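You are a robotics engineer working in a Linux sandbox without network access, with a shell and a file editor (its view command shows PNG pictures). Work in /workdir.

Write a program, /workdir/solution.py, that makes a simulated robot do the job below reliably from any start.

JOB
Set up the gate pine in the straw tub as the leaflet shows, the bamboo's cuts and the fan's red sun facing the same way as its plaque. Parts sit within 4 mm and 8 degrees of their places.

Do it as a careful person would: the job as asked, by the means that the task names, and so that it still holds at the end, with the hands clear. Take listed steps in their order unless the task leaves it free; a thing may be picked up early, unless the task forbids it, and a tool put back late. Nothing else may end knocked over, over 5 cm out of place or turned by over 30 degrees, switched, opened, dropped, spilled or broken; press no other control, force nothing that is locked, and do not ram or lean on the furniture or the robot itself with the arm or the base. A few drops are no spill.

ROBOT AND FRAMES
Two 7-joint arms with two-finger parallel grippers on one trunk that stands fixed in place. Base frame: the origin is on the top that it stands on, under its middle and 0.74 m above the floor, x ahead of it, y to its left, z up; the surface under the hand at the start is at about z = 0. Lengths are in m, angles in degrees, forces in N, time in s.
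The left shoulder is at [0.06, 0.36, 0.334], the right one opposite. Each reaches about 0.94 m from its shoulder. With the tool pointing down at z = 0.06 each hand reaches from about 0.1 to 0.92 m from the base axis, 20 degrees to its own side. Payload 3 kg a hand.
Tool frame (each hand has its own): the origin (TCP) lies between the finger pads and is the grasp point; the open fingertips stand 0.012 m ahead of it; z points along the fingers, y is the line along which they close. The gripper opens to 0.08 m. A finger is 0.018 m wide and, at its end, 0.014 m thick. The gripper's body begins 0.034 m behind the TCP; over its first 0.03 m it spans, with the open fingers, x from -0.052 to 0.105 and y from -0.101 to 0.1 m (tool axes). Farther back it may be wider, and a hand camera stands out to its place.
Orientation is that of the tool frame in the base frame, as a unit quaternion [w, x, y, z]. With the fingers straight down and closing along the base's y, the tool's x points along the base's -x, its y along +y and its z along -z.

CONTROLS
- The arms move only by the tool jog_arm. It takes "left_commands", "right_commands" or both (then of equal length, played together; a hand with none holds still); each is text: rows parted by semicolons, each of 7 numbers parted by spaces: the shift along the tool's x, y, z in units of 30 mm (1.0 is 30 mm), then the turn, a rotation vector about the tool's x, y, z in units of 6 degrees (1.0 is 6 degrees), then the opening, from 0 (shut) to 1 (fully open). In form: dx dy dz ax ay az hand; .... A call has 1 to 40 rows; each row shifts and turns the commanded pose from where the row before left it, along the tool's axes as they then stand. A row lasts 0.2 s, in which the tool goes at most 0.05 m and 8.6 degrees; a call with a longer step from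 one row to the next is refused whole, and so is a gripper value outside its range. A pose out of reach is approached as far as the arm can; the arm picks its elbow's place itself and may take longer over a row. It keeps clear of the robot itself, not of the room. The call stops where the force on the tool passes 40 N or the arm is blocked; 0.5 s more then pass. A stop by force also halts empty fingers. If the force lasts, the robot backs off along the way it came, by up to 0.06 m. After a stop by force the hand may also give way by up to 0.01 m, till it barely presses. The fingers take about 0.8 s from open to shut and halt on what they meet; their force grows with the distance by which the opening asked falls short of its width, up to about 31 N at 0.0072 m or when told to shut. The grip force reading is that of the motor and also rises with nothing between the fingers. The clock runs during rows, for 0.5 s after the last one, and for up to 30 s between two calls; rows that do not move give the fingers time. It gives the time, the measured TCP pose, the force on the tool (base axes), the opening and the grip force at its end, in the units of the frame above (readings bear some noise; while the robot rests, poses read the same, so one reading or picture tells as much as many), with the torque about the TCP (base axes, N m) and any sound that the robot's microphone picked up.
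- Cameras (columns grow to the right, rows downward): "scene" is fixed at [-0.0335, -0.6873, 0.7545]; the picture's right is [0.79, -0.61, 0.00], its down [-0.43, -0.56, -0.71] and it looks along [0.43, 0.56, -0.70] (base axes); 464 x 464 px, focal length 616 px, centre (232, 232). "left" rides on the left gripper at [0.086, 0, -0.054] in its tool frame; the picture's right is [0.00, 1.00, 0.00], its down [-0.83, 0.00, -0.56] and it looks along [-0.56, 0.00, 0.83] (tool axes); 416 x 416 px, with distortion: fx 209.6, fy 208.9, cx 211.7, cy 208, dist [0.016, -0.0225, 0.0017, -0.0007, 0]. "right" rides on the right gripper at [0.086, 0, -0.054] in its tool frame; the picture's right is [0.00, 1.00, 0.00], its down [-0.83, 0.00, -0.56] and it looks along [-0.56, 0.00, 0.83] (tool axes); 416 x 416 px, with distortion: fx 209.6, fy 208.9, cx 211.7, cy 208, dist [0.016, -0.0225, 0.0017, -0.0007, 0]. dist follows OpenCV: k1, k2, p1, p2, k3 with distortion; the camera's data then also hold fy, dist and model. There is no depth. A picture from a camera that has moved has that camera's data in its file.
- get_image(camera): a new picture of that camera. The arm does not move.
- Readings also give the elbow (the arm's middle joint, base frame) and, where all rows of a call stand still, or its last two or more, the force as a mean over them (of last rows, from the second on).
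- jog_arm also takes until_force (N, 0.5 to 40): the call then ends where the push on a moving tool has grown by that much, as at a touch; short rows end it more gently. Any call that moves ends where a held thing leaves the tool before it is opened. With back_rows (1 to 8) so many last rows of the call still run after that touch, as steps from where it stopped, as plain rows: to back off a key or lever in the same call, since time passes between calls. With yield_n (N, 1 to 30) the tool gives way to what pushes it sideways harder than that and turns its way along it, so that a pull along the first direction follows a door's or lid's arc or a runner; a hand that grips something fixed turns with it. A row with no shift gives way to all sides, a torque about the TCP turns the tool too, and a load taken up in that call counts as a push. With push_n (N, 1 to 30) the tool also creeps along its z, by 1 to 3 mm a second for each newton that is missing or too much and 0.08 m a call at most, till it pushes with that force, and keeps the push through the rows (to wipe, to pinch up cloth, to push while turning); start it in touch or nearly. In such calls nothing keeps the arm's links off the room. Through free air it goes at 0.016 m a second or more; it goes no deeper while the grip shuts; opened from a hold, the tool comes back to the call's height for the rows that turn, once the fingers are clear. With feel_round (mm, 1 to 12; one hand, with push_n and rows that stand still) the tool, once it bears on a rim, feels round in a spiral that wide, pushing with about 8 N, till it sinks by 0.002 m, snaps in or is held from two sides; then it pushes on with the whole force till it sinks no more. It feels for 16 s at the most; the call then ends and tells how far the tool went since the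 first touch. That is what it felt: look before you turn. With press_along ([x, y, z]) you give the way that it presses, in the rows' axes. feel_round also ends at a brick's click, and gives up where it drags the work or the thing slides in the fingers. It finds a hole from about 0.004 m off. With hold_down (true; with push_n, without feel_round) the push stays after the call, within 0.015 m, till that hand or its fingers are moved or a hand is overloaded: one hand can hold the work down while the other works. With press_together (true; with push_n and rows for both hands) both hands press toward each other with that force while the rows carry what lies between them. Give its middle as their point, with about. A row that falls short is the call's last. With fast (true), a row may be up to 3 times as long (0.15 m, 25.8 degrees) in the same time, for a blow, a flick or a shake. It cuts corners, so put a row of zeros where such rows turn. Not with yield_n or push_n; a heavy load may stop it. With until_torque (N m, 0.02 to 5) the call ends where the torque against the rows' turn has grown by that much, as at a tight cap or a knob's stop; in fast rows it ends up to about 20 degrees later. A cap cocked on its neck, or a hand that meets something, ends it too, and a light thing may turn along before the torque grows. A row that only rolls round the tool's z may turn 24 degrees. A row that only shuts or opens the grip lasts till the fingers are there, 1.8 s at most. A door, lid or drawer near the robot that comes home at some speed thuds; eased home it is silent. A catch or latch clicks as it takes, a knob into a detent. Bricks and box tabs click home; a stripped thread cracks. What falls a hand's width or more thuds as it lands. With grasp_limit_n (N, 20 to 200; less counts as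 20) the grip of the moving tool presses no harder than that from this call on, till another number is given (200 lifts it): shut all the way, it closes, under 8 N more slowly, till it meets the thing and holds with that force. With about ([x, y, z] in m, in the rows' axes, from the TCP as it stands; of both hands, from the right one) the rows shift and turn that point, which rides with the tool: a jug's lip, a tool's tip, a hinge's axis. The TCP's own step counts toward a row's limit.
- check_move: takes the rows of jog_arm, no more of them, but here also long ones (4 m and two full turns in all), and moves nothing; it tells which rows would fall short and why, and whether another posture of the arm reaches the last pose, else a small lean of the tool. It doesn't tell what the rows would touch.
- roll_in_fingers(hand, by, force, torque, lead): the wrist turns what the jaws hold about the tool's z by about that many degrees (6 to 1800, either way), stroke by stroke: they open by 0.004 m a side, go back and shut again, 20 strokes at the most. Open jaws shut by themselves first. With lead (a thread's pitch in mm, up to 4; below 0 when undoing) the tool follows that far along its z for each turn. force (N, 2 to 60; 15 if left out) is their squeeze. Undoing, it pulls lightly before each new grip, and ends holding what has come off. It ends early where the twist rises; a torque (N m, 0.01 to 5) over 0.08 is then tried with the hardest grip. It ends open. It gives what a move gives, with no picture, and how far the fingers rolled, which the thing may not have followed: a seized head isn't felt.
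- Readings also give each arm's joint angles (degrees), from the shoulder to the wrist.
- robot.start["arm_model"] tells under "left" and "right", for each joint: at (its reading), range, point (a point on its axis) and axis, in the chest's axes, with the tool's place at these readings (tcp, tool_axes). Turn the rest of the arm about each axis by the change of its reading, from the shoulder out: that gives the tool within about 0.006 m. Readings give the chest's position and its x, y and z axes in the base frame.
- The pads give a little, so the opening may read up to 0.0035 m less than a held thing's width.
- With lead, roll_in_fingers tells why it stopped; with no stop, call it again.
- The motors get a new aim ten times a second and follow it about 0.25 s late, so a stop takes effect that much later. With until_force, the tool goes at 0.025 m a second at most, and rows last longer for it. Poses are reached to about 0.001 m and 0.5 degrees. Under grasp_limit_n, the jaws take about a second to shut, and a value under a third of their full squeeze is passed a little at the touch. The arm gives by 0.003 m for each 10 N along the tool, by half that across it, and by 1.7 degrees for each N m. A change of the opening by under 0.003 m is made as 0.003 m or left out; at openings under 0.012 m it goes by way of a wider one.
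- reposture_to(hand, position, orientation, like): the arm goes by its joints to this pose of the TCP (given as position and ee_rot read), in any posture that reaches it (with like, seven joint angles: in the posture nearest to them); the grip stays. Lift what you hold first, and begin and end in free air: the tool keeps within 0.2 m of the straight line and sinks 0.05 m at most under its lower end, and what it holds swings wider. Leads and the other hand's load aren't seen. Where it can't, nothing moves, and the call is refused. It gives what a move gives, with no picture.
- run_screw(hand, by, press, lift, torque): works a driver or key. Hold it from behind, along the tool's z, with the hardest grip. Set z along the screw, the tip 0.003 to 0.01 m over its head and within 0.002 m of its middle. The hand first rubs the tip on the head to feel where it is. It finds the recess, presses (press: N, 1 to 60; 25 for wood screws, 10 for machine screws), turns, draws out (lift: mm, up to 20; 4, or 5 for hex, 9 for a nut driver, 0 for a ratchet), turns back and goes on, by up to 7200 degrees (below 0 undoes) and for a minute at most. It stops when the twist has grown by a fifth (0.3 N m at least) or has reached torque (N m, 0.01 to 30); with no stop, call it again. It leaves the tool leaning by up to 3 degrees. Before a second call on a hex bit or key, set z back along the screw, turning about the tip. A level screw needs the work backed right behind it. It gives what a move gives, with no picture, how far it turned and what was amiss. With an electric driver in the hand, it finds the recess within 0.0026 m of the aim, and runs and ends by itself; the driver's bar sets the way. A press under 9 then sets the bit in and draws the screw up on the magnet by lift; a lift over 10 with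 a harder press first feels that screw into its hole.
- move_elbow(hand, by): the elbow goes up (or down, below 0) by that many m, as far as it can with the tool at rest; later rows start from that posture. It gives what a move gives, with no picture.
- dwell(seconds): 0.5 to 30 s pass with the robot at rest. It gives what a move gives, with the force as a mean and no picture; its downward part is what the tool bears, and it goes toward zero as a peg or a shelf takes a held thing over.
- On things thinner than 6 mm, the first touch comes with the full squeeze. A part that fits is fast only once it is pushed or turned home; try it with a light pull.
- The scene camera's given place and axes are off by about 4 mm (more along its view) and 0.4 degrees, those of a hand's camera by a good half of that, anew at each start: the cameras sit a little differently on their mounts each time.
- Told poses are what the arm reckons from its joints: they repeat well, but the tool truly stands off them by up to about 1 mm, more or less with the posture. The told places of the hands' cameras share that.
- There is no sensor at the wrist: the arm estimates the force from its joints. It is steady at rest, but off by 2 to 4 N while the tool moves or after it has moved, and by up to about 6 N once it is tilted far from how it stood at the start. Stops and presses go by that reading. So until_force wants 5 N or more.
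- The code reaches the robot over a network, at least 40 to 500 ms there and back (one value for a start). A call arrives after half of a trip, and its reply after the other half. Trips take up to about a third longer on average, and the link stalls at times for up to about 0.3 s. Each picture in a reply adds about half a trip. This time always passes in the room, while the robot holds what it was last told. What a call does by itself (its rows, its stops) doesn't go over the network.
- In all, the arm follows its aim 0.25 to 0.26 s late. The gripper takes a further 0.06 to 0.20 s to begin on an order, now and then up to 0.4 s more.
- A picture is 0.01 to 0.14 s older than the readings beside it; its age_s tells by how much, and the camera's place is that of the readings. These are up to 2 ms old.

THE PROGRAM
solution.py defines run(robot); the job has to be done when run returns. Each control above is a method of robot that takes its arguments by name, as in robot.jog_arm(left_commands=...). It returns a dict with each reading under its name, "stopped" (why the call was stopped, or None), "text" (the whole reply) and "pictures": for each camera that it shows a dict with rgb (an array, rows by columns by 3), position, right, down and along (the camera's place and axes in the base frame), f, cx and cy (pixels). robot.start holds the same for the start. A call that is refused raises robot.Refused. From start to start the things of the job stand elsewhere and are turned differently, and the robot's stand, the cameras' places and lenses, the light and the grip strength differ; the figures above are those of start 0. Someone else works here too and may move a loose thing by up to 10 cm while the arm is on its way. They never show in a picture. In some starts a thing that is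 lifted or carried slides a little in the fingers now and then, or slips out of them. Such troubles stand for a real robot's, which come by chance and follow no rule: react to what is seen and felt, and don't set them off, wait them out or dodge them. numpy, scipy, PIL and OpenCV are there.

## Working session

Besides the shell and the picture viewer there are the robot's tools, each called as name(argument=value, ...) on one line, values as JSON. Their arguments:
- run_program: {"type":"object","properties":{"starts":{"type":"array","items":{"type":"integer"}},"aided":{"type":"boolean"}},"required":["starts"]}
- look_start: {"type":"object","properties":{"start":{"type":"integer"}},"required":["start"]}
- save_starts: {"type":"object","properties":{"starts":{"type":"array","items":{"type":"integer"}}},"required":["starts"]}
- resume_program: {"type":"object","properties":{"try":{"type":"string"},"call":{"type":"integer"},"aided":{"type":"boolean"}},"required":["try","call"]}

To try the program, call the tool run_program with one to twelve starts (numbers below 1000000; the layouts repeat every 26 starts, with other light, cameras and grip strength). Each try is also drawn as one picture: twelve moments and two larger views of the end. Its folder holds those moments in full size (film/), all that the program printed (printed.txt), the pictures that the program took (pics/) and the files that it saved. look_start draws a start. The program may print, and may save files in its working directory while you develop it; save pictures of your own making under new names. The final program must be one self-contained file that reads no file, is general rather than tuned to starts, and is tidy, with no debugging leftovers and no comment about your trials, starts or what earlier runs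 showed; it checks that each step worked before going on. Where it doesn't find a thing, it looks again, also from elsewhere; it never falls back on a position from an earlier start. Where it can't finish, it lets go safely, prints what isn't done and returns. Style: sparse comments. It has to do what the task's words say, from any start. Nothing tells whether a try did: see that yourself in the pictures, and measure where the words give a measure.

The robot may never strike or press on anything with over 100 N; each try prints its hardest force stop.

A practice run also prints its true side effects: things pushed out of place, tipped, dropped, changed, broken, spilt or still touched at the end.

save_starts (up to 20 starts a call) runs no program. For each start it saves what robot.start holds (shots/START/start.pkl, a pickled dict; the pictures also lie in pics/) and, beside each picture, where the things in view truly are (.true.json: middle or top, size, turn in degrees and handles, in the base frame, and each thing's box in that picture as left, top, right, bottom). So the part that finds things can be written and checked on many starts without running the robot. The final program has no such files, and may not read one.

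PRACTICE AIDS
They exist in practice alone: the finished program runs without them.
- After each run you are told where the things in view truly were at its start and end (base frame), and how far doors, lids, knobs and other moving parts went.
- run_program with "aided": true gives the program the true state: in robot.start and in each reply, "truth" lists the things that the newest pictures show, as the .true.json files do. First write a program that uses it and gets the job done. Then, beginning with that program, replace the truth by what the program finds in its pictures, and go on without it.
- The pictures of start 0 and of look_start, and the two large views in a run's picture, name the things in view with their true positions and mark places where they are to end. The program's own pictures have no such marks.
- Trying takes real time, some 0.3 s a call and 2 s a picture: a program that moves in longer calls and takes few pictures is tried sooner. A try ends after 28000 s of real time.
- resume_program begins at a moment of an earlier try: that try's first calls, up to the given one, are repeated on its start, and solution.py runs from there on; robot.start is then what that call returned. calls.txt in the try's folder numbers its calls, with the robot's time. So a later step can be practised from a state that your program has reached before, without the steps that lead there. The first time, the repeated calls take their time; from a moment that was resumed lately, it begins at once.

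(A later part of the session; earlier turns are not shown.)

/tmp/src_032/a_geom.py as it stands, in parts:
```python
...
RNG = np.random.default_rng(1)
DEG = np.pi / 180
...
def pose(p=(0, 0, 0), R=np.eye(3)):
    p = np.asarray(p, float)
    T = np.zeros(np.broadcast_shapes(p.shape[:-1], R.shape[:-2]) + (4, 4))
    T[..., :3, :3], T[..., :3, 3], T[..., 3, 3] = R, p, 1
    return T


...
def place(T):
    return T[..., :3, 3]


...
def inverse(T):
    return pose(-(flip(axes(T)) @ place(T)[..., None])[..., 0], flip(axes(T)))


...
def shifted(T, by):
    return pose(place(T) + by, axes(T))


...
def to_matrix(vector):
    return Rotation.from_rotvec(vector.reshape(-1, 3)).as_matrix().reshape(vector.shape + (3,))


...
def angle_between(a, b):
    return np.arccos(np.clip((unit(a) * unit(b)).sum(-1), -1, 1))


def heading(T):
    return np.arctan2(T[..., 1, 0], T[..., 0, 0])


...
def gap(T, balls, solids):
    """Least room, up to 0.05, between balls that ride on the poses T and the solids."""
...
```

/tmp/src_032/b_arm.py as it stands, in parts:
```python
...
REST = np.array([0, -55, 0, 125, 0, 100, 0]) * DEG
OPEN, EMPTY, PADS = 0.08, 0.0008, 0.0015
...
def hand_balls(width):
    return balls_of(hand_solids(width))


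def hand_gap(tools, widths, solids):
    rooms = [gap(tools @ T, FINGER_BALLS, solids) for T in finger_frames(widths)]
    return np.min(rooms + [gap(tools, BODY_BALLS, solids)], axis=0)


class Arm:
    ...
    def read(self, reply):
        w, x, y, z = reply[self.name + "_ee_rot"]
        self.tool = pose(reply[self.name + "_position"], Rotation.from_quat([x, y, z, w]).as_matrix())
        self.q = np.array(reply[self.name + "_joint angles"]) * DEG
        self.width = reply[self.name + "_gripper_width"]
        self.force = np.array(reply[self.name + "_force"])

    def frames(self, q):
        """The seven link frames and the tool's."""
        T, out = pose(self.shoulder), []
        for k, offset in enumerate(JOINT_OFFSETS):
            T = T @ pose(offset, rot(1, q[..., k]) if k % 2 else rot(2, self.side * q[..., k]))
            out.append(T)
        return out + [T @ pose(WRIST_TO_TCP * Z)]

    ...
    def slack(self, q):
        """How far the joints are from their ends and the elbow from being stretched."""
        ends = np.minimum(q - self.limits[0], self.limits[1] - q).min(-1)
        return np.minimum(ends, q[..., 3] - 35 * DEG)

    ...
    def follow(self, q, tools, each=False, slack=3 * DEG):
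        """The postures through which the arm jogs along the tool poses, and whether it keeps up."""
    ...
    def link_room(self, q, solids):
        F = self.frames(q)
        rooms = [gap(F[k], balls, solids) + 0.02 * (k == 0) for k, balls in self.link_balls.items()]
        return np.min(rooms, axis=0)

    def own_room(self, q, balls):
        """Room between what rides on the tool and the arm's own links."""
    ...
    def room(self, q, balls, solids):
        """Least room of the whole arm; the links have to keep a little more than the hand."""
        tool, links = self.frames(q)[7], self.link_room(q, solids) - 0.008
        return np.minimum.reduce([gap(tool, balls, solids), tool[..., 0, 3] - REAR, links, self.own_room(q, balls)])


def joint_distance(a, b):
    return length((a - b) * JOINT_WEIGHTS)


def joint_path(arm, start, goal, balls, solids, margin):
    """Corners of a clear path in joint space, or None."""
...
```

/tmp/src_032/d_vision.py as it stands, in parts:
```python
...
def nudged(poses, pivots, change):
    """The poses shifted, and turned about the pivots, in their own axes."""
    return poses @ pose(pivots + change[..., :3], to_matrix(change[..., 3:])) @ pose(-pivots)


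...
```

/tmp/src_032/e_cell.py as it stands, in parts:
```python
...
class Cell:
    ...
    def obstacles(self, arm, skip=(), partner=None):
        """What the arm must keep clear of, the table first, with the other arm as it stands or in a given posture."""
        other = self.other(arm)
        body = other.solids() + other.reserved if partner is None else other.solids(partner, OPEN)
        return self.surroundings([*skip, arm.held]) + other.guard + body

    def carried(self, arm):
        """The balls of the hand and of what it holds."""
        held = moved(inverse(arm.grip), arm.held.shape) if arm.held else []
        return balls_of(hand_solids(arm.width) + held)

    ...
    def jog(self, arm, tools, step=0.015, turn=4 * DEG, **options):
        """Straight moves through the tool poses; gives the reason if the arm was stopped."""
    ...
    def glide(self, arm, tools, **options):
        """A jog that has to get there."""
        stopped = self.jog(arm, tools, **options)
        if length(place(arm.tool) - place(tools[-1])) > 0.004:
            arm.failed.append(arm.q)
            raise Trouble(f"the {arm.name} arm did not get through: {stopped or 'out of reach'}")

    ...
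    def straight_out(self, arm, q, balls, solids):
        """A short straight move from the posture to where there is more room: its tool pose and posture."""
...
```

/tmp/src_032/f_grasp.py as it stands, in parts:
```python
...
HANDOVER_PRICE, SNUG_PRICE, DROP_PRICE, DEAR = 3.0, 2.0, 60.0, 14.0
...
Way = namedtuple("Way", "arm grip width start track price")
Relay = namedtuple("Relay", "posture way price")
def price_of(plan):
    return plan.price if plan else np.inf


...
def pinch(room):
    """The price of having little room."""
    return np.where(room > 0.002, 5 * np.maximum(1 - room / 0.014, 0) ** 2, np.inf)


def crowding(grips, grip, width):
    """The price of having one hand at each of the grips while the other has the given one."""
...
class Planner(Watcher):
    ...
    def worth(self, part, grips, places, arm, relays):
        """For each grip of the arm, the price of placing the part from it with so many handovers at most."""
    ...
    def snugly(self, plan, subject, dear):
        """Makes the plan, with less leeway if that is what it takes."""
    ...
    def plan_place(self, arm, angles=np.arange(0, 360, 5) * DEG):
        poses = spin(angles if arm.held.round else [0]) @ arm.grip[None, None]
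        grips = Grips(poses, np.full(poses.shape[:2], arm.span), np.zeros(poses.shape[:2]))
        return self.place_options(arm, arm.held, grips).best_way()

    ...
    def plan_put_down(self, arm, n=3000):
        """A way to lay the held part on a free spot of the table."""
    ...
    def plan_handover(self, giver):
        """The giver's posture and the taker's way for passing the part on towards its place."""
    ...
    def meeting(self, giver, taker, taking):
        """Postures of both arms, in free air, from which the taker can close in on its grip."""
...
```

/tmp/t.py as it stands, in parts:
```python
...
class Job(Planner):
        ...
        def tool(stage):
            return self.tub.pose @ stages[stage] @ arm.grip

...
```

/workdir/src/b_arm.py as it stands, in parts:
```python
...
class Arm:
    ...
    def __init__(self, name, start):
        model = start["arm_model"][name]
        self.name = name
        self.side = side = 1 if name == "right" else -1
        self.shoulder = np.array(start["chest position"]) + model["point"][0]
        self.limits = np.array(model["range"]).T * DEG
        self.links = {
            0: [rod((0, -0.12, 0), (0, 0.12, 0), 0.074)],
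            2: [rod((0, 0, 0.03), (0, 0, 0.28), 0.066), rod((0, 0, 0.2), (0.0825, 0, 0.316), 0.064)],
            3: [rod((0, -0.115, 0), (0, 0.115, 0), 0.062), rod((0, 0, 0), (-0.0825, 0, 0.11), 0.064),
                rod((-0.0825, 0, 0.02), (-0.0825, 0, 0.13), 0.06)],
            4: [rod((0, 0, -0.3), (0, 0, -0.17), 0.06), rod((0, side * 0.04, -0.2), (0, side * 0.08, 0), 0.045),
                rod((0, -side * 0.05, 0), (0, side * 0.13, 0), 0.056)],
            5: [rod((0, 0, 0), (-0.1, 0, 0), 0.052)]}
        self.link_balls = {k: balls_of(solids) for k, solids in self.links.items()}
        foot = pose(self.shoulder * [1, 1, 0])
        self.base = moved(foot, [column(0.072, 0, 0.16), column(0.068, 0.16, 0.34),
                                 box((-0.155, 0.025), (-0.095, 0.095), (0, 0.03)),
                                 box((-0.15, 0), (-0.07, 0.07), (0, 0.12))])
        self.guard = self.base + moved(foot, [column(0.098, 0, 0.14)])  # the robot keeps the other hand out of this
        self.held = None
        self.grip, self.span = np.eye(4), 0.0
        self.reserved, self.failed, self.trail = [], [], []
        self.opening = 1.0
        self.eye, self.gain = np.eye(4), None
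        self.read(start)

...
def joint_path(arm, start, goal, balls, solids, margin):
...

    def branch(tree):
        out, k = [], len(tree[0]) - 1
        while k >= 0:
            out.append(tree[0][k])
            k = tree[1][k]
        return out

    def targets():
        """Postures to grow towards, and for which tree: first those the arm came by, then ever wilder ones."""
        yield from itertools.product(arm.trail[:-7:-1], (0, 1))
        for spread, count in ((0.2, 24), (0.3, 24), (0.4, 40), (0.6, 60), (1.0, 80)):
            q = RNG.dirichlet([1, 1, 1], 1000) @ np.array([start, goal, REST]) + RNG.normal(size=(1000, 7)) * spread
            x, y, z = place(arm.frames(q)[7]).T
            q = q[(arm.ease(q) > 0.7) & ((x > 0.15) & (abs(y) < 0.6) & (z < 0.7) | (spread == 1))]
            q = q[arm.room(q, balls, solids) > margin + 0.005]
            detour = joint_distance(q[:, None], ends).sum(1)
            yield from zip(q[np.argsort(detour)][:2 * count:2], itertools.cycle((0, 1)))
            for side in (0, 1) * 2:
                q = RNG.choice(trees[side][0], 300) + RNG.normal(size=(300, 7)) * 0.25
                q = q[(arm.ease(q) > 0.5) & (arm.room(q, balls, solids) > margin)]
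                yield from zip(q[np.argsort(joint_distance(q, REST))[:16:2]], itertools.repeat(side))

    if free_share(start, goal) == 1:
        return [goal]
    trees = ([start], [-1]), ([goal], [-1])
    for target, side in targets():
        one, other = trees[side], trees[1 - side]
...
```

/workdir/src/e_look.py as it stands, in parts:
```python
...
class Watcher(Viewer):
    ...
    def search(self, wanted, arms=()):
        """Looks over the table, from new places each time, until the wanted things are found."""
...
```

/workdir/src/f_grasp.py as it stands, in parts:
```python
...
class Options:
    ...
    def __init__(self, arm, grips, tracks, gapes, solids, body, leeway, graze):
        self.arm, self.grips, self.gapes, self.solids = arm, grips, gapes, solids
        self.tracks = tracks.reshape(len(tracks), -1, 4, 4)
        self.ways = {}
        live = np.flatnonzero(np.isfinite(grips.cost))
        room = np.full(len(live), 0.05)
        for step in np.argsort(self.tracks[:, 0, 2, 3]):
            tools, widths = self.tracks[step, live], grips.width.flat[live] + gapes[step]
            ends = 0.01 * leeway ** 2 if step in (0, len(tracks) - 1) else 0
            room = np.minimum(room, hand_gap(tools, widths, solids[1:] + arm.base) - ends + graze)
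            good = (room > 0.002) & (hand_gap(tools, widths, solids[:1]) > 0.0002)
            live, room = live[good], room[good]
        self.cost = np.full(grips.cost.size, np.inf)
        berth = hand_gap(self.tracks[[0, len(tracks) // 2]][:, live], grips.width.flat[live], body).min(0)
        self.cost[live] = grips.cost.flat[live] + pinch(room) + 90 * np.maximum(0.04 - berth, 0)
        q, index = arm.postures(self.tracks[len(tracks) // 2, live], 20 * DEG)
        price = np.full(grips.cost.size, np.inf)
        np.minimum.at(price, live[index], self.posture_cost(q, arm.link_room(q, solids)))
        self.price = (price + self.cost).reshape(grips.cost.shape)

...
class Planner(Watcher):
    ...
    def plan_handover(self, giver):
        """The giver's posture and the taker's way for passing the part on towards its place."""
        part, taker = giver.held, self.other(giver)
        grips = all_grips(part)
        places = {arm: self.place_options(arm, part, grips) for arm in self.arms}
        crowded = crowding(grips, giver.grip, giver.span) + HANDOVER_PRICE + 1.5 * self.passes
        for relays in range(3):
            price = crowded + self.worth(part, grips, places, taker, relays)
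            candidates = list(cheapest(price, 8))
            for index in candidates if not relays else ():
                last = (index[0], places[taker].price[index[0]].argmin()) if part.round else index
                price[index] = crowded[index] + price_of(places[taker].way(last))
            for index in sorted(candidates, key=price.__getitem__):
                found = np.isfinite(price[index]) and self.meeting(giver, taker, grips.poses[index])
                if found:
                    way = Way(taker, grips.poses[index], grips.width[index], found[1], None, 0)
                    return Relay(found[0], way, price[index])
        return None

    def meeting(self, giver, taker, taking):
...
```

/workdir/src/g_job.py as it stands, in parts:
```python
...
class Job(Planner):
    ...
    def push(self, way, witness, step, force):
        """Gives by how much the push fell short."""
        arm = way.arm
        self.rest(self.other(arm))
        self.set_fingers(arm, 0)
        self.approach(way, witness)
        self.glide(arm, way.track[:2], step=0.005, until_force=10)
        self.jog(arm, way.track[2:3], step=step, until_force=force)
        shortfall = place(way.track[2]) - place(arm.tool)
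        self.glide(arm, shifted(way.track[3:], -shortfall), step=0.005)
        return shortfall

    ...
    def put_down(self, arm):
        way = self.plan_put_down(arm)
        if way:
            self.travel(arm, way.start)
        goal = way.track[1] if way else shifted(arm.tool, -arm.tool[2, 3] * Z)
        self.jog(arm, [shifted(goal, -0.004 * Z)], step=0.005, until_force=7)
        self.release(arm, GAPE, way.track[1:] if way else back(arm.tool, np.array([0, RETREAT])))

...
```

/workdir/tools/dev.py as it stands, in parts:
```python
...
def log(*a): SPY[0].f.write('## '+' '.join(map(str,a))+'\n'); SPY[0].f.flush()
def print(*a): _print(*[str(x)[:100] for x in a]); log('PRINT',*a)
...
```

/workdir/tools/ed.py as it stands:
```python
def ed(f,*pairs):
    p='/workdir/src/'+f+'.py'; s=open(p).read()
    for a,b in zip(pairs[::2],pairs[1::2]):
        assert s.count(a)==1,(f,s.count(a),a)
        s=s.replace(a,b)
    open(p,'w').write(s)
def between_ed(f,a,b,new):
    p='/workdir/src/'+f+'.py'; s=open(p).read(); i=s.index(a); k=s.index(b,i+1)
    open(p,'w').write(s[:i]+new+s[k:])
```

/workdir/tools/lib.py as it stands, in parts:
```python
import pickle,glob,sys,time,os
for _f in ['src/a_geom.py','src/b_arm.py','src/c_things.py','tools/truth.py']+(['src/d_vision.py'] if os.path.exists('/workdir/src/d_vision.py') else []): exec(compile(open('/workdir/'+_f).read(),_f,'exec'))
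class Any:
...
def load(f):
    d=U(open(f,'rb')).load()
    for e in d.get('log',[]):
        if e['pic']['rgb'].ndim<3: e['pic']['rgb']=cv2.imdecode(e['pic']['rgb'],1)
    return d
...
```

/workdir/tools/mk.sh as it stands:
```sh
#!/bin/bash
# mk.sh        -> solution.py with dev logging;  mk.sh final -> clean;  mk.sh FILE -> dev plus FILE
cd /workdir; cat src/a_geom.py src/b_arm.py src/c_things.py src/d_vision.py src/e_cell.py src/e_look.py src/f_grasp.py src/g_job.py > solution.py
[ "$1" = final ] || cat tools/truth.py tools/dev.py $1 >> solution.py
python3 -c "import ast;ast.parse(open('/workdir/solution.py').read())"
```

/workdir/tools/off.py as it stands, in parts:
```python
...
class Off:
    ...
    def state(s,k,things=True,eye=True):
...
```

```bash
cd /workdir && cat > /tmp/b.py <<'E'
exec(open('/workdir/tools/off.py').read())
import re
o=Off('032_start250'); j=o.job
rows=[]
for f in sorted(glob.glob('runs/0[23]*/spy.txt')):
    for l in open(f):
        m=re.search(r"q=(\[.*?\]) w=([\d.]+)",l)
        if m:
            a='left' if "'left" in l else 'right'
            rows.append((a,eval(m.group(1)),float(m.group(2)),"meet the robot" in l,f.split('/')[1],l[-110:].strip()))
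for name in('left','right'):
    arm=getattr(j,name); R=[r for r in rows if r[0]==name]
    q=np.array([r[1] for r in R])*DEG; w=np.array([r[2] for r in R]); F=arm.frames(q)
    g=hand_gap(F[7],w,arm.guard[-1:]); b=hand_gap(F[7],w,arm.base)
    lk=np.min([gap(F[k],arm.link_balls[k],arm.guard[-1:]) for k in (4,5)],0)
    lb=np.min([gap(F[k],arm.link_balls[k],arm.base) for k in (4,5)],0)
    bad=np.array([r[3] for r in R])
    print(name,len(R),bad.sum())
    for k in np.flatnonzero(bad): print('  BAD',R[k][4],R[k][1],'guard %.0f base %.0f linkguard %.0f linkbase %.0f own %.0f'%(g[k]*1e3,b[k]*1e3,lk[k]*1e3,lb[k]*1e3,1e3*arm.own_room(q[k],hand_balls(w[k]))))
    for k in np.argsort(np.where(bad,9,np.minimum(g,lk)))[:8]: print('  ok',R[k][4],R[k][1],'guard %.0f base %.0f linkguard %.0f linkbase %.0f'%(g[k]*1e3,b[k]*1e3,lk[k]*1e3,lb[k]*1e3))
E
python3 /tmp/b.py
```

```text
left 30308 6
  BAD 024_start121 [75, 30, 13, 130, 52, 11, 94] guard 50 base 50 linkguard 50 linkbase 50 own 50
  BAD 025_start120 [46, 38, 28, 123, -36, 10, -153] guard 50 base 50 linkguard 50 linkbase 50 own 50
  BAD 025_start120 [28, 55, 48, 113, -57, 32, -71] guard 50 base 50 linkguard 50 linkbase 50 own 50
  BAD 025_start120 [69, 37, 8, 123, -16, 3, -87] guard 50 base 50 linkguard 50 linkbase 50 own 50
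  BAD 025_start120 [51, 42, 22, 118, -54, 10, -59] guard 50 base 50 linkguard 50 linkbase 50 own 50
  BAD 025_start120 [45, 75, 47, 63, -26, 59, -38] guard 50 base 50 linkguard 50 linkbase 50 own 50
  ok 027_start157 [-3, 6, -10, 167, 52, 94, -17] guard 6 base 26 linkguard 50 linkbase 50
  ok 020_start104 [-92, -53, 97, 162, -143, -22, -82] guard 7 base 32 linkguard 50 linkbase 50
  ok 020_start104 [-109, -50, 113, 160, -138, -9, -85] guard 7 base 33 linkguard 50 linkbase 50
  ok 030_start208 [9, 10, 10, 162, -138, -20, 94] guard 7 base 33 linkguard 50 linkbase 50
  ok 020_start104 [-95, -50, 94, 163, -147, -18, -83] guard 11 base 33 linkguard 50 linkbase 50
  ok 026_start139 [117, 30, -21, 162, 142, -9, 46] guard 13 base 18 linkguard 50 linkbase 50
  ok 026_start139 [117, 30, -21, 162, 142, -9, 46] guard 13 base 18 linkguard 50 linkbase 50
  ok 020_start104 [-109, -49, 112, 160, -138, -8, -85] guard 13 base 39 linkguard 50 linkbase 50
right 28461 12
  BAD 023_start112 [38, 41, 38, 110, -37, 42, 44] guard 50 base 50 linkguard 50 linkbase 50 own 50
  BAD 023_start112 [40, 39, 36, 111, -37, 41, -136] guard 50 base 50 linkguard 50 linkbase 50 own 50
  BAD 026_start160 [-104, -70, 110, 164, 73, 98, 8] guard -10 base 16 linkguard 50 linkbase 50 own 16
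  BAD 028_start172 [-13, 24, 31, 156, 140, -25, -186] guard 2 base 28 linkguard 50 linkbase 50 own 28
  BAD 028_start172 [3, 25, -22, 152, -151, -27, -108] guard 0 base 26 linkguard 50 linkbase 50 own 26
  BAD 028_start172 [-90, -51, 116, 158, -130, -27, 100] guard -3 base 23 linkguard 50 linkbase 50 own 23
  BAD 028_start172 [2, 24, -21, 152, -151, -27, 72] guard 4 base 30 linkguard 50 linkbase 50 own 30
  BAD 029_start212 [-105, -70, 109, 164, 74, 97, 9] guard -5 base 21 linkguard 50 linkbase 50 own 21
  BAD 032_start250 [57, 29, -54, 157, -143, -24, 85] guard -1 base 25 linkguard 50 linkbase 50 own 25
  BAD 032_start250 [10, 20, -28, 154, -153, -28, -105] guard -0 base 26 linkguard 50 linkbase 50 own 26
  BAD 032_start250 [13, 20, -27, 156, -147, -26, 73] guard 3 base 29 linkguard 50 linkbase 50 own 29
  BAD 032_start250 [-49, 28, 46, 154, 150, -25, -36] guard -2 base 24 linkguard 50 linkbase 50 own 24
  ok 032_start238 [-105, -71, 112, 163, 74, 98, 8] guard -9 base 17 linkguard 50 linkbase 50
  ok 029_start212 [62, 71, -68, 160, 71, 107, -177] guard -8 base 18 linkguard 50 linkbase 50
  ok 029_start212 [62, 71, -68, 160, 71, 107, -178] guard -8 base 18 linkguard 50 linkbase 50
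  ok 032_start238 [-105, -71, 111, 163, 74, 98, 8] guard -6 base 20 linkguard 50 linkbase 50
  ok 025_start120 [15, 34, -46, 158, -135, -20, 88] guard -4 base 22 linkguard 50 linkbase 50
  ok 025_start120 [15, 34, -46, 158, -135, -20, 88] guard -4 base 22 linkguard 50 linkbase 50
  ok 025_start120 [26, 31, -56, 159, -141, -26, 94] guard -3 base 23 linkguard 50 linkbase 50
  ok 028_start172 [-15, 24, 32, 156, 141, -26, -188] guard -2 base 24 linkguard 50 linkbase 50
```

```bash
cd /workdir && python3 - <<'E'
exec(open('/workdir/tools/ed.py').read())
ed('f_grasp','''        berth = hand_gap(self.tracks[[0, len(tracks) // 2]][:, live], grips.width.flat[live], body).min(0)
        self.cost[live] = grips.cost.flat[live] + pinch(room) + 90 * np.maximum(0.04 - berth, 0)
''','''        tools, widths = self.tracks[[0, len(tracks) // 2]][:, live], grips.width.flat[live]
        berth, leave = (hand_gap(tools, widths, robot).min(0) for robot in (body, arm.guard))
        self.cost[live] = grips.cost.flat[live] + pinch(room) + 90 * np.maximum(0.04 - berth, 0) + 5 * (leave < 0.004)
''',
'''        crowded = crowding(grips, giver.grip, giver.span) + HANDOVER_PRICE + 1.5 * self.passes
        for relays in range(3):
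            price = crowded + self.worth(part, grips, places, taker, relays)
''','''        crowded, best = crowding(grips, giver.grip, giver.span) + HANDOVER_PRICE, None
        for relays in range(3):
            if price_of(best) < 6 + (HANDOVER_PRICE + 1.5 * self.passes) * (relays + 1):
                break
            crowded += 1.5 * self.passes
            price = crowded + self.worth(part, grips, places, taker, relays)
''',
'''                found = np.isfinite(price[index]) and self.meeting(giver, taker, grips.poses[index])
                if found:
                    way = Way(taker, grips.poses[index], grips.width[index], found[1], None, 0)
                    return Relay(found[0], way, price[index])
        return None
''','''                found = price[index] < price_of(best) and self.meeting(giver, taker, grips.poses[index])
                if found:
                    way = Way(taker, grips.poses[index], grips.width[index], found[1], None, 0)
                    best = Relay(found[0], way, price[index])
        return best
''')
ed('b_arm','# the robot keeps the other hand out of this','# the robot keeps the hands out of this')
ed('g_job','''        self.glide(arm, shifted(way.track[3:], -shortfall), step=0.005)
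''','''        self.jog(arm, shifted(way.track[3:], -shortfall), step=0.005)
''')
E
cat > /tmp/b.py <<'E'
exec(open('/workdir/tools/off.py').read())
import time
o=Off('032_start254')
def _way(w): return w and f"{w.arm.name} price {w.price:.1f} at {np.round(place(w.grip)*1000).tolist()} lean {np.arccos(np.clip(-w.grip[2,2],-1,1))/DEG:.0f} w{w.width*1000:.0f}"
for k in range(133,150): print(k,o.log[k]['tag'],o.log[k]['arm'],[x[3] for x in o.log[k]['things'] if x[3]])
for k in (136,143):
    j=o.state(k); arm=next(a for a in j.arms if a.held)
    print(place(j.tub.pose),heading(j.tub.pose)/DEG)
    w=j.plan_place(arm); print(_way(w),(w.start/DEG).round())
    balls,solids=j.carried(arm),j.obstacles(arm,partner=REST)
    into,end=j.straight_out(arm,w.start,balls,solids)
    print('room',arm.room(np.array([w.start,end]),balls,solids),(end/DEG).round(),place(arm.frames(end)[7]))
    for m in(.03,.014,.008):
        t=time.time(); p=joint_path(arm,REST,end,balls,solids,m); print(m,p and len(p),time.time()-t)
    r=j.plan_handover(arm); print(_way(r.way),r.price)
E
python3 /tmp/b.py
```

```text
133 install/locate right []
134 install/locate right []
135 install/fetch/confirm right []
136 install/carry_on left [['right']]
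137 install/carry_on left [['right']]
138 install/carry_on/hand_over/gauge right [['right']]
139 install/carry_on/hand_over/gauge left [['right']]
140 install/carry_on/hand_over/gauge left [['right']]
141 install/carry_on/hand_over/slippage left [['right']]
142 install/carry_on/hand_over/slippage right [['right']]
143 install/carry_on right [['left']]
144 install/carry_on right [['left']]
145 install/carry_on right [['left']]
146 install/carry_on/hand_over/gauge left [['left']]
147 install/carry_on/hand_over/gauge right [['left']]
148 install/carry_on/hand_over/gauge right [['left']]
149 install/carry_on/hand_over/slippage left [['left']]
[1.81692632e-01 3.59051662e-02 2.41103144e-09] -115.82041561964915
right price 5.4 at [-1.0, -2.0, 80.0] lean 90 w39 [ 57.  61.  60. 101. -65. 149. -46.]
room [0.00654605 0.02186468] [ 62.  63.  59.  95. -66. 150. -47.] [0.07343987 0.09533441 0.19544159]
0.03 None 5.863333225250244
0.014 None 6.036017179489136
0.008 None 6.220489978790283
left price 0.0 at [0.0, -2.0, 81.0] lean 67 w44 11.019234931381572
[1.81692632e-01 3.59051662e-02 2.41103144e-09] -115.82041561964915
left price 6.5 at [0.0, -2.0, 81.0] lean 67 w42 [ 30. -57. 121. 164. 138. -19.   8.]
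room [0.02335665 0.02335665] [ 30. -57. 121. 164. 138. -19.   8.] [0.097337   0.07671611 0.19601268]
0.03 None 4.638866186141968
0.014 None 4.999899864196777
0.008 None 5.178786516189575
right price 0.0 at [0.0, 2.0, 80.0] lean 90 w44 10.10636858609973
```

```bash
cd /workdir && for d in runs/02[3-9]* runs/03*; do [ -f $d/spy.txt ] || continue; n=$(grep -c "no clear way" $d/spy.txt); s=${d##*start}; [ $n -gt 0 ] && echo "$d layout $((s%26)) n=$n $(grep "^##" $d/spy.txt | awk '/=====/{p=$3} /no clear way/{printf "%s:%s ",p,last} {last=$2}')"; done; ls -d runs/02[3-9]* runs/03* | wc -l; python3 - <<'E'
exec(open('/workdir/tools/lib.py').read())
L=load('/workdir/layouts.pkl')
print(type(L), list(L)[:3] if isinstance(L,dict) else len(L))
E
cat tools/bench7.py | head -40
```

```text
runs/024_start121 layout 17 n=1 pine:slippage 
runs/025_start120 layout 16 n=1 fan:hand_over 
runs/025_start122 layout 18 n=1 pine:insert 
runs/027_start161 layout 5 n=1 fan:insert 
runs/030_start225 layout 17 n=1 pine:slippage 
runs/032_start235 layout 1 n=7 short:put_down short:PRINT short:PRINT short:overview short:PRINT short:PRINT short:PRINT 
runs/032_start250 layout 16 n=1 cabbage:SNUG 
runs/032_start254 layout 20 n=10 cabbage:insert cabbage:insert cabbage:insert cabbage:insert cabbage:insert cabbage:insert cabbage:insert cabbage:insert cabbage:insert cabbage:insert 
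93
<class 'dict'> [4, 7, 9]
exec(open('/workdir/tools/off.py').read())
src=open('/workdir/src/b_arm.py').read(); src=src[src.index('def joint_path'):]
new=src.replace("def joint_path","def joint_path2").replace("""            return out
""","""            for k, (a, b) in enumerate(zip([start] + out, out[1:])):
                a = out[k - 1] if k else start
                raised = (out[k] + share * (REST - out[k]) for share in (0.6, 0.4, 0.2))
                out[k] = next((q for q in raised if free_share(a, q) == 1 == free_share(q, b)), out[k])
            return out
""")
exec(new)
import re
runs=[r.split('/')[-2] for r in sorted(glob.glob('/workdir/runs/030*/data.pkl'))][int(sys.argv[1])::2]
for r in runs:
    o=Off(r); L=open(f'/workdir/runs/{r}/spy.txt').read().split('\n')
    for k,e in enumerate(o.log[:-1]):
        if not e['tag'].endswith('carry_on') or not o.log[k+1]['tag'].endswith('gauge'): continue
        j=o.state(k); h=[a for a in j.arms if a.held][0]; goal=o.log[k+1]['q'][h.name]
        i=next(i for i,l in enumerate(L) if l.rstrip().endswith('shot %d'%k))
        qs=[np.array(eval(re.search(r' q=(\[.*?\])',l).group(1)))*DEG for l in L[:i] if ' q=' in l and h.name in l.split('t=')[0]]
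        h.trail=[a for a,l in zip(qs,[l for l in L[:i] if ' q=' in l and h.name in l.split('t=')[0]][1:]) if 'reposture' in l]
        balls,solids=j.carried(h),j.obstacles(h); held=balls_of(moved(inverse(h.grip),h.held.shape))
        a=j.straight_out(h,h.q,balls,solids)[1]; b=j.straight_out(h,goal,balls,solids)[1]; out=[]
        for f in (joint_path,joint_path2):
            RNG=np.random.default_rng(k); t0=time.time(); p=f(h,a,b,balls,solids,0.03); t0=time.time()-t0
            if p is None: out.append('NONE'); continue
            if len(p)==1: break
            q=np.vstack([x+np.linspace(0,1,int(joint_distance(x,y)/0.03)+2)[:,None]*(y-x) for x,y in zip([a]+p,p)])
            T=h.frames(q)[7]; low=(apply(T,held[:,:3])[...,2]).min(-1); near=distance(apply(T,held[:,:3]),solids,0.2).min(-1)
            out.append('n%d len%.1f dip%3.0f near%3d t%.1f'%(len(p),len(q)*0.03,1000*(min(low[0],low[-1])-low.min()),(near<0.075).sum(),t0))
        if out: print(r[4:],k,'%-11s'%h.held.kind,' | '.join(out),flush=True)
```

```bash
cd /workdir && grep -n "^def " src/a_geom.py && sed -n '/^def nudged/,/^$/p' src/*.py && cat > /tmp/c.py <<'E'
exec(open('/workdir/tools/off.py').read())
import time
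def way_out(arm,start,balls,solids,margin,rounds=60,n=300):
    need=min(margin,arm.room(start[None],balls,solids)[0]-0.002)
    nodes,parents,rooms=start[None],np.array([-1]),np.array([need])
    for r in range(rounds):
        T=arm.frames(nodes)[7]
        _,cell,count=np.unique(np.round(np.c_[place(T)/0.03,T[:,:3,2]*3]),axis=0,return_inverse=True,return_counts=True)
        weight=np.exp(-1.5*joint_distance(nodes,REST)+100*np.minimum(rooms,0.035))/count[cell.ravel()]**2
        pick=RNG.choice(len(nodes),n,p=weight/weight.sum())
        size=RNG.uniform(0.3,1.5,(n,1))
        goals=T[pick]@pose(RNG.normal(size=(n,3))*0.012*size,to_matrix(RNG.normal(size=(n,3))*0.08*size))
        path,good=arm.follow(nodes[pick]+RNG.normal(size=(n,7))*0.04,[goals],slack=-1)
        q=path[-1]
        good=(arm.slack(q)>min(3*DEG,arm.slack(start)))&(joint_distance(q,nodes[pick])<0.3)
        q,pick=q[good],pick[good]
        room=arm.room(q,balls,solids); good=room>need; q,pick,room=q[good],pick[good],room[good]
        good=arm.room((q+nodes[pick])/2,balls,solids)>need
        nodes,parents,rooms=np.r_[nodes,q[good]],np.r_[parents,pick[good]],np.r_[rooms,room[good]]
        k=np.argmin(joint_distance(nodes,REST)+np.where(rooms>0.03,0,9))
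        line=nodes[k]+np.linspace(0,1,100)[:,None]*(REST-nodes[k])
        if rooms[k]>0.03 and arm.room(line,balls,solids).min()>margin:
            out=[]
            while k>=0: out.append(nodes[k]); k=parents[k]
            return r,len(nodes),out[::-1]
    return r,len(nodes),None,joint_distance(nodes,REST).min(),rooms.max()
cases=[]
o=Off('032_start254')
for k in (136,143):
    j=o.state(k); arm=next(a for a in j.arms if a.held); w=j.plan_place(arm)
    balls,solids=j.carried(arm),j.obstacles(arm,partner=REST)
    cases.append((arm,j.straight_out(arm,w.start,balls,solids)[1],balls,solids))
o=Off('032_start235'); j=o.state(53); arm=j.left; part=arm.held; part.pose=shifted(part.pose,-0.0387*Z); arm.held=None; arm.width=.0416
arm.q=np.array([26,-91,101,164,-144,-27,68])*DEG
cases.append((arm,arm.q,j.carried(arm),j.obstacles(arm,partner=REST)))
for arm,q,balls,solids in cases:
    print('room',arm.room(q[None],balls,solids))
    for m in(0.014,0.008):
      for s in range(2):
        t=time.time(); r=way_out(arm,q,balls,solids,m); print(m,r[:2],len(r[2]) if r[2] else r[3:],'%.1f s'%(time.time()-t))
        if r[2] and s: print(np.round(np.array(r[2][::3])/DEG).astype(int), place(arm.frames(np.array(r[2][::3]))[7]).round(3))
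E
python3 /tmp/c.py
```

```text
29:def unit(v):
33:def length(v):
37:def rot(axis, angle):
48:def pose(p=(0, 0, 0), R=np.eye(3)):
55:def spin(angle):
63:def place(T):
67:def axes(T):
71:def flip(R):
75:def inverse(T):
79:def apply(T, points):
83:def shifted(T, by):
87:def back(tools, by):
91:def to_matrix(vector):
95:def to_vector(R):
99:def angle_between(a, b):
103:def heading(T):
107:def wrap(angle):
111:def between(A, B, step, turn):
119:def along_track(tools, step=0.025):
123:def circle(radius, z=0.0, n=36):
128:def product(*ranges):
137:def box(xs, ys, zs, frame=np.eye(4)):
142:def rod(a, b, radius):
149:def column(radius, low, high, form="rod"):
153:def moved(T, solids):
157:def balls_of(solids):
174:def solid_distance(s, p):
184:def distance(points, solids, far):
200:def gap(T, balls, solids):
def nudged(poses, pivots, change):
    """The poses shifted, and turned about the pivots, in their own axes."""
    return poses @ pose(pivots + change[..., :3], to_matrix(change[..., 3:])) @ pose(-pivots)

room [0.02186468]
0.014 (59, 7911) (np.float64(2.4194450383465176), np.float64(0.04110535264015198)) 3.5 s
0.014 (59, 8255) (np.float64(2.3041959388755187), np.float64(0.03942749339342117)) 3.5 s
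0.008 (59, 9982) (np.float64(2.2460466169283304), np.float64(0.041659663677215575)) 3.9 s
0.008 (59, 9752) (np.float64(2.2661692377498137), np.float64(0.039801873564720154)) 3.8 s
room [0.02335665]
0.014 (59, 8886) (np.float64(2.2106059431626757), np.float64(0.04199999666213989)) 3.1 s
0.014 (59, 8564) (np.float64(2.0704224237756192), np.float64(0.04199999666213989)) 2.9 s
0.008 (59, 9241) (np.float64(2.1463088417468112), np.float64(0.04199999666213989)) 3.0 s
0.008 (59, 10018) (np.float64(2.122620178939823), np.float64(0.04199999666213989)) 2.9 s
room [0.00859669]
0.014 (14, 1809) 13 0.5 s
0.014 (11, 1387) 12 0.3 s
[[  26  -91  101  164 -144  -27   68]
 [  31  -82   94  165 -149  -19   48]
 [  25  -77   81  164 -159  -14   46]
 [  20  -68   69  160 -159  -12   50]] [[0.183 0.132 0.205]
 [0.153 0.103 0.21 ]
 [0.183 0.084 0.262]
 [0.193 0.053 0.288]]
0.008 (8, 1035) 10 0.3 s
0.008 (13, 1573) 11 0.4 s
[[  26  -91  101  164 -144  -27   68]
 [  32  -93   98  165 -141  -20   69]
 [  26  -85   85  164 -144  -14   63]
 [  16  -71   73  159 -159  -12   52]] [[0.183 0.132 0.205]
 [0.162 0.089 0.227]
 [0.17  0.068 0.252]
 [0.208 0.058 0.285]]
```

```bash
cd /workdir && cat > /tmp/d.py <<'E'
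src=open('/tmp/c.py').read(); exec(src[:src.index('for arm,q,balls,solids in cases')].replace('return r,len(nodes),None,joint_distance(nodes,REST).min(),rooms.max()','return nodes,rooms').replace('-1.5*joint','-BIAS*joint'))
for arm,q,balls,solids in cases[:2]:
  for BIAS in (0,0.5,1.5):
    t=time.time(); r=way_out(arm,q,balls,solids,0.012,rounds=100)
    if len(r)==3: print(BIAS,'found',r[:2],len(r[2]),time.time()-t); print(np.round(np.array(r[2][::5])/DEG).astype(int), place(arm.frames(np.array(r[2][::5]))[7]).round(3)); continue
    nodes,rooms=r; p=place(arm.frames(nodes)[7]); print(BIAS,p.min(0).round(2),p.max(0).round(2),(nodes.min(0)/DEG).round(),(nodes.max(0)/DEG).round())
    k=np.argmin(joint_distance(nodes,REST)); print((nodes[k]/DEG).round(),p[k])
    line=nodes[k]+np.linspace(0,1,12)[:,None]*(REST-nodes[k]); F=arm.frames(line)
    print(np.c_[place(F[7]),gap(F[7],balls,solids),arm.link_room(line,solids),arm.own_room(line,balls)].round(3))
E
python3 /tmp/d.py
```

```text
0 found (43, 6240) 24 2.252723455429077
[[ 62  63  59  95 -66 150 -47]
 [ 51  61  78 101 -59 151 -62]
 [ 45  60  87 101 -47 145 -64]
 [ 26  53  95 106 -40 135 -51]
 [  9  55 105 117 -54 127 -50]] [[0.073 0.095 0.195]
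 [0.051 0.075 0.269]
 [0.016 0.06  0.308]
 [0.069 0.048 0.349]
 [0.144 0.05  0.341]]
0.5 [-0.13 -0.04  0.03] [0.11 0.31 0.32] [ 42.  40.  35.  53. -94.  92. -94.] [ 81.  88.  93. 109.  28. 171.  26.]
[ 67.  40.  50.  98.   2. 125. -23.] [-0.11525313  0.01640732  0.27512828]
[[-0.115  0.016  0.275  0.023  0.021  0.05 ]
 [-0.047  0.038  0.291 -0.023 -0.01   0.05 ]
 [ 0.024  0.047  0.312 -0.041 -0.023  0.05 ]
 [ 0.096  0.043  0.338  0.026  0.045  0.05 ]
 [ 0.165  0.024  0.369  0.046  0.05   0.05 ]
 [ 0.227 -0.009  0.403  0.05   0.05   0.05 ]
 [ 0.277 -0.055  0.44   0.05   0.05   0.05 ]
 [ 0.314 -0.111  0.478  0.05   0.05   0.05 ]
 [ 0.336 -0.173  0.514  0.05   0.05   0.05 ]
 [ 0.341 -0.238  0.548  0.05   0.05   0.05 ]
 [ 0.329 -0.301  0.578  0.05   0.05   0.05 ]
 [ 0.304 -0.36   0.603  0.05   0.05   0.05 ]]
1.5 [-0.13 -0.02  0.04] [0.11 0.26 0.33] [  36.   49.   32.   61.  -91.   88. -108.] [ 83.  85.  94. 108.   1. 173.  25.]
[ 48.  49.  73. 104.  -6. 117. -10.] [-0.11268704  0.01518965  0.28495662]
[[-0.113  0.015  0.285  0.012  0.028  0.05 ]
 [-0.049  0.032  0.277 -0.017 -0.006  0.05 ]
 [ 0.021  0.041  0.279 -0.047 -0.019  0.05 ]
 [ 0.095  0.038  0.293 -0.006  0.014  0.05 ]
 [ 0.167  0.022  0.317  0.007  0.05   0.05 ]
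 [ 0.233 -0.008  0.351  0.05   0.05   0.05 ]
 [ 0.287 -0.052  0.393  0.05   0.05   0.05 ]
 [ 0.326 -0.106  0.438  0.05   0.05   0.05 ]
 [ 0.348 -0.168  0.485  0.05   0.05   0.05 ]
 [ 0.351 -0.234  0.53   0.05   0.05   0.05 ]
 [ 0.335 -0.299  0.57   0.05   0.05   0.05 ]
 [ 0.304 -0.36   0.603  0.05   0.05   0.05 ]]
0 [-0.13 -0.03  0.03] [0.16 0.24 0.37] [ -2. -96.  23. 136.  93. -30. -70.] [131.  17. 158. 171. 161.  24.  79.]
[ 34. -52. 101. 167. 118.  -5.   7.] [0.09853446 0.02201251 0.22189268]
[[ 0.099  0.022  0.222  0.013  0.026  0.042]
 [ 0.09  -0.026  0.237 -0.017 -0.011  0.05 ]
 [ 0.093 -0.066  0.266 -0.014 -0.05   0.05 ]
 [ 0.106 -0.094  0.305  0.018 -0.072  0.05 ]
 [ 0.132 -0.106  0.349  0.05  -0.028  0.05 ]
 [ 0.167 -0.098  0.397  0.05   0.017  0.05 ]
 [ 0.209 -0.07   0.444  0.05   0.05   0.05 ]
 [ 0.252 -0.02   0.489  0.05   0.05   0.05 ]
 [ 0.29   0.052  0.528  0.05   0.05   0.05 ]
 [ 0.317  0.143  0.562  0.05   0.05   0.05 ]
 [ 0.323  0.248  0.587  0.05   0.05   0.05 ]
 [ 0.304  0.36   0.603  0.05   0.05   0.05 ]]
0.5 [-0.13 -0.09  0.04] [0.16 0.2  0.43] [  1. -96. -15. 125. 107. -30. -53.] [147.   2. 146. 171. 161.  33.  51.]
[ 37. -24. 105. 165. 108.  29. -11.] [-0.12494933  0.10919086  0.06474851]
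[[-0.125  0.109  0.065  0.029  0.05   0.05 ]
 [-0.113  0.048  0.095 -0.008  0.014  0.05 ]
 [-0.083 -0.007  0.134 -0.06  -0.028  0.05 ]
 [-0.036 -0.05   0.18  -0.031 -0.07   0.05 ]
 [ 0.023 -0.075  0.233 -0.017 -0.024  0.05 ]
 [ 0.091 -0.078  0.29   0.041  0.027  0.05 ]
 [ 0.161 -0.058  0.35   0.05   0.05   0.05 ]
 [ 0.226 -0.014  0.41   0.05   0.05   0.05 ]
 [ 0.28   0.055  0.469  0.05   0.05   0.05 ]
 [ 0.314  0.144  0.523  0.05   0.05   0.05 ]
 [ 0.324  0.249  0.569  0.05   0.05   0.05 ]
 [ 0.304  0.36   0.603  0.05   0.05   0.05 ]]
1.5 [-0.13 -0.02  0.04] [0.16 0.23 0.43] [-10. -92.  -1. 138. 105. -30. -43.] [145.   3. 158. 171. 161.  26.  55.]
[ 38. -62.  96. 170. 112.  -5.  19.] [0.11892299 0.01942556 0.27899211]
[[ 0.119  0.019  0.279  0.021  0.026  0.028]
 [ 0.109 -0.023  0.287 -0.001 -0.006  0.05 ]
 [ 0.107 -0.057  0.307  0.001 -0.039  0.05 ]
 [ 0.116 -0.081  0.338  0.024 -0.064  0.05 ]
 [ 0.136 -0.09   0.377  0.05  -0.038  0.05 ]
 [ 0.167 -0.081  0.419  0.05   0.007  0.05 ]
 [ 0.205 -0.054  0.461  0.05   0.05   0.05 ]
 [ 0.247 -0.006  0.501  0.05   0.05   0.05 ]
 [ 0.284  0.063  0.537  0.05   0.05   0.05 ]
 [ 0.311  0.15   0.566  0.05   0.05   0.05 ]
 [ 0.32   0.252  0.589  0.05   0.05   0.05 ]
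 [ 0.304  0.36   0.603  0.05   0.05   0.05 ]]
```

```bash
cd /workdir && python3 - <<'E'
exec(open('/workdir/tools/ed.py').read())
ed('b_arm','''    def branch(tree):
''','''    def creep(nodes, parents, n=400):
        """Spreads a tree by small steps of the tool, most of all where it is still thin."""
        known = np.array(nodes)
        T = arm.frames(known)[7]
        cells = np.round(np.c_[place(T) / 0.03, T[:, :3, 2] * 3])
        _, cell, crowd = np.unique(cells, axis=0, return_inverse=True, return_counts=True)
        weight = crowd[cell.ravel()] ** -2.0
        pick = RNG.choice(len(nodes), n, p=weight / weight.sum())
        steps = RNG.normal(size=(n, 6)) * np.repeat([0.012, 0.08], 3) * RNG.uniform(0.3, 1.5, (n, 1))
        q = arm.follow(known[pick] + RNG.normal(size=(n, 7)) * 0.04, [nudged(T[pick], 0 * Z, steps)])[0][0]
        room = arm.room(np.array([q, (q + known[pick]) / 2]), balls, solids).min(0)
        good = (room > min(margin, tight[0])) & (arm.slack(q) > 3 * DEG) & (joint_distance(q, known[pick]) < 0.3)
        nodes += list(q[good])
        parents += list(pick[good])

    def branch(tree):
''','''        """Postures to grow towards, and for which tree: first those the arm came by, then ever wilder ones."""
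''','''        """Postures to grow towards, and for which tree: first those the arm came by, then ever wilder ones.
        In the end the arm is taken to be in a pocket."""
''','''itertools.repeat(side))

''','''itertools.repeat(side))
        for _ in range(40 * (tight[0] < 0.035)):
            creep(*trees[0])
            yield from zip(REST + RNG.normal(size=(3, 7)) * [[0], [0.3], [0.5]], itertools.repeat(0))

''')
s=open('src/d_vision.py').read()
i=s.index('def nudged'); k=s.index('\n\n\n',i)+3
fn=s[i:k]; open('src/d_vision.py','w').write(s[:i]+s[k:])
ed('a_geom','def angle_between(a, b):',fn+'def angle_between(a, b):')
E
cat > /tmp/d.py <<'E'
src=open('/tmp/c.py').read(); exec(src[:src.index('for arm,q,balls,solids in cases')])
for arm,q,balls,solids in cases:
  for m in (.03,.014,.014):
    t=time.time(); p=joint_path(arm,q,REST,balls,solids,m); print(m,p and len(p),'%.1f'%(time.time()-t))
    if p:
        line=np.vstack([a+np.linspace(0,1,30)[:,None]*(b-a) for a,b in zip([q]+p,p)]); print('  least',arm.room(line,balls,solids).min().round(4),(arm.slack(line).min()/DEG).round())
print(np.round(np.array(p)/DEG))
E
python3 /tmp/d.py
```

```text
0.03 None 8.7
0.014 None 9.6
0.014 None 9.0
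0.03 None 7.3
0.014 None 8.1
0.014 None 8.1
0.03 None 6.6
0.014 3 3.9
  least 0.0086 6.0
0.014 3 4.5
  least 0.0086 6.0
[[  37.  -55.   72.  165. -142.  -11.   87.]
 [ -13.  -54.    6.  130.  -11.   89.   20.]
 [   0.  -55.    0.  125.    0.  100.    0.]]
```

```bash
cd /workdir && cat > tools/bench8.py <<'E'
# simulate the decisions of carry_on from a logged state: bench8.py RUN K
exec(open('/workdir/tools/off.py').read())
import time
def _way(w): return w and f"{w.arm.name} price {w.price:.1f} at {np.round(place(w.grip)*1000).tolist()} lean {np.arccos(np.clip(-w.grip[2,2],-1,1))/DEG:.0f} w{w.width*1000:.0f}"
o=Off(sys.argv[1]); j=o.state(int(sys.argv[2])); j.passes=0
for n in range(16):
    arm=next(a for a in j.arms if a.held); part=arm.held
    for a in j.arms: a.q=REST.copy(); a.tool=a.frames(REST)[7]
    part.pose=arm.tool@inverse(arm.grip); t=time.time()
    plan=j.snugly(j.plan_onward,arm,9)
    if isinstance(plan,Relay):
        w=plan.way; print('relay %.1f'%plan.price,_way(w),'%.0f s'%(time.time()-t),flush=True); arm.held=None; arm.width=.08; w.arm.held=part; w.arm.grip=w.grip; w.arm.span=w.width; w.arm.width=w.width-PADS; j.passes+=1
    elif plan:
        balls,solids=j.carried(arm),j.obstacles(arm); end=j.straight_out(arm,plan.start,balls,solids)[1]
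        ok=joint_path(arm,REST,end,balls,solids,.014); print('place',_way(plan),'OK' if ok else 'blocked',flush=True)
        if ok: break
        arm.failed+=[plan.start]*2
    else: print('put down'); break
E
python3 tools/bench8.py 032_start254 136
```

```text
place right price 5.4 at [-1.0, -2.0, 80.0] lean 90 w39 blocked
relay 11.0 left price 0.0 at [0.0, -2.0, 81.0] lean 67 w44 10 s
place left price 6.5 at [-0.0, -2.0, 81.0] lean 67 w44 blocked
place left price 11.9 at [-0.0, -2.0, 81.0] lean 67 w44 blocked
relay 12.8 right price 0.0 at [-0.0, 2.0, 81.0] lean 67 w44 10 s
place right price 5.2 at [-0.0, -2.0, 81.0] lean 67 w44 blocked
place right price 13.1 at [-0.0, -2.0, 81.0] lean 67 w44 blocked
relay 16.8 left price 0.0 at [-2.0, -2.0, 30.0] lean 105 w10 14 s
relay 12.1 right price 0.0 at [1.0, 0.0, 82.0] lean 15 w44 10 s
place right price 4.0 at [-0.0, -0.0, 82.0] lean 15 w44 OK
```

```bash
cd /workdir && python3 - <<'E'
exec(open('/workdir/tools/ed.py').read())
ed('g_job','''        way = self.plan_put_down(arm)
''','''        way = next(filter(None, (self.plan_put_down(arm) for _ in range(10))), None)
''')
E
tools/mk.sh && awk 'length>120' src/*.py; cat > /tmp/e.py <<'E'
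exec(open('/workdir/tools/off.py').read())
import time
o=Off('032_start235'); j=o.state(53)
for _ in range(6):
    t=time.time(); w=j.plan_put_down(j.left); print(w and (round(w.price,1),place(w.track[1]).round(3)),round(time.time()-t,1))
E
python3 /tmp/e.py
```

```text
(np.float64(3.5), array([ 0.486, -0.31 ,  0.051])) 0.1
(np.float64(4.6), array([0.248, 0.488, 0.052])) 0.1
(np.float64(2.6), array([ 0.529, -0.188,  0.054])) 0.1
(np.float64(2.7), array([0.449, 0.112, 0.059])) 0.1
(np.float64(2.5), array([0.396, 0.04 , 0.055])) 0.1
(np.float64(2.4), array([0.323, 0.478, 0.048])) 0.1
```

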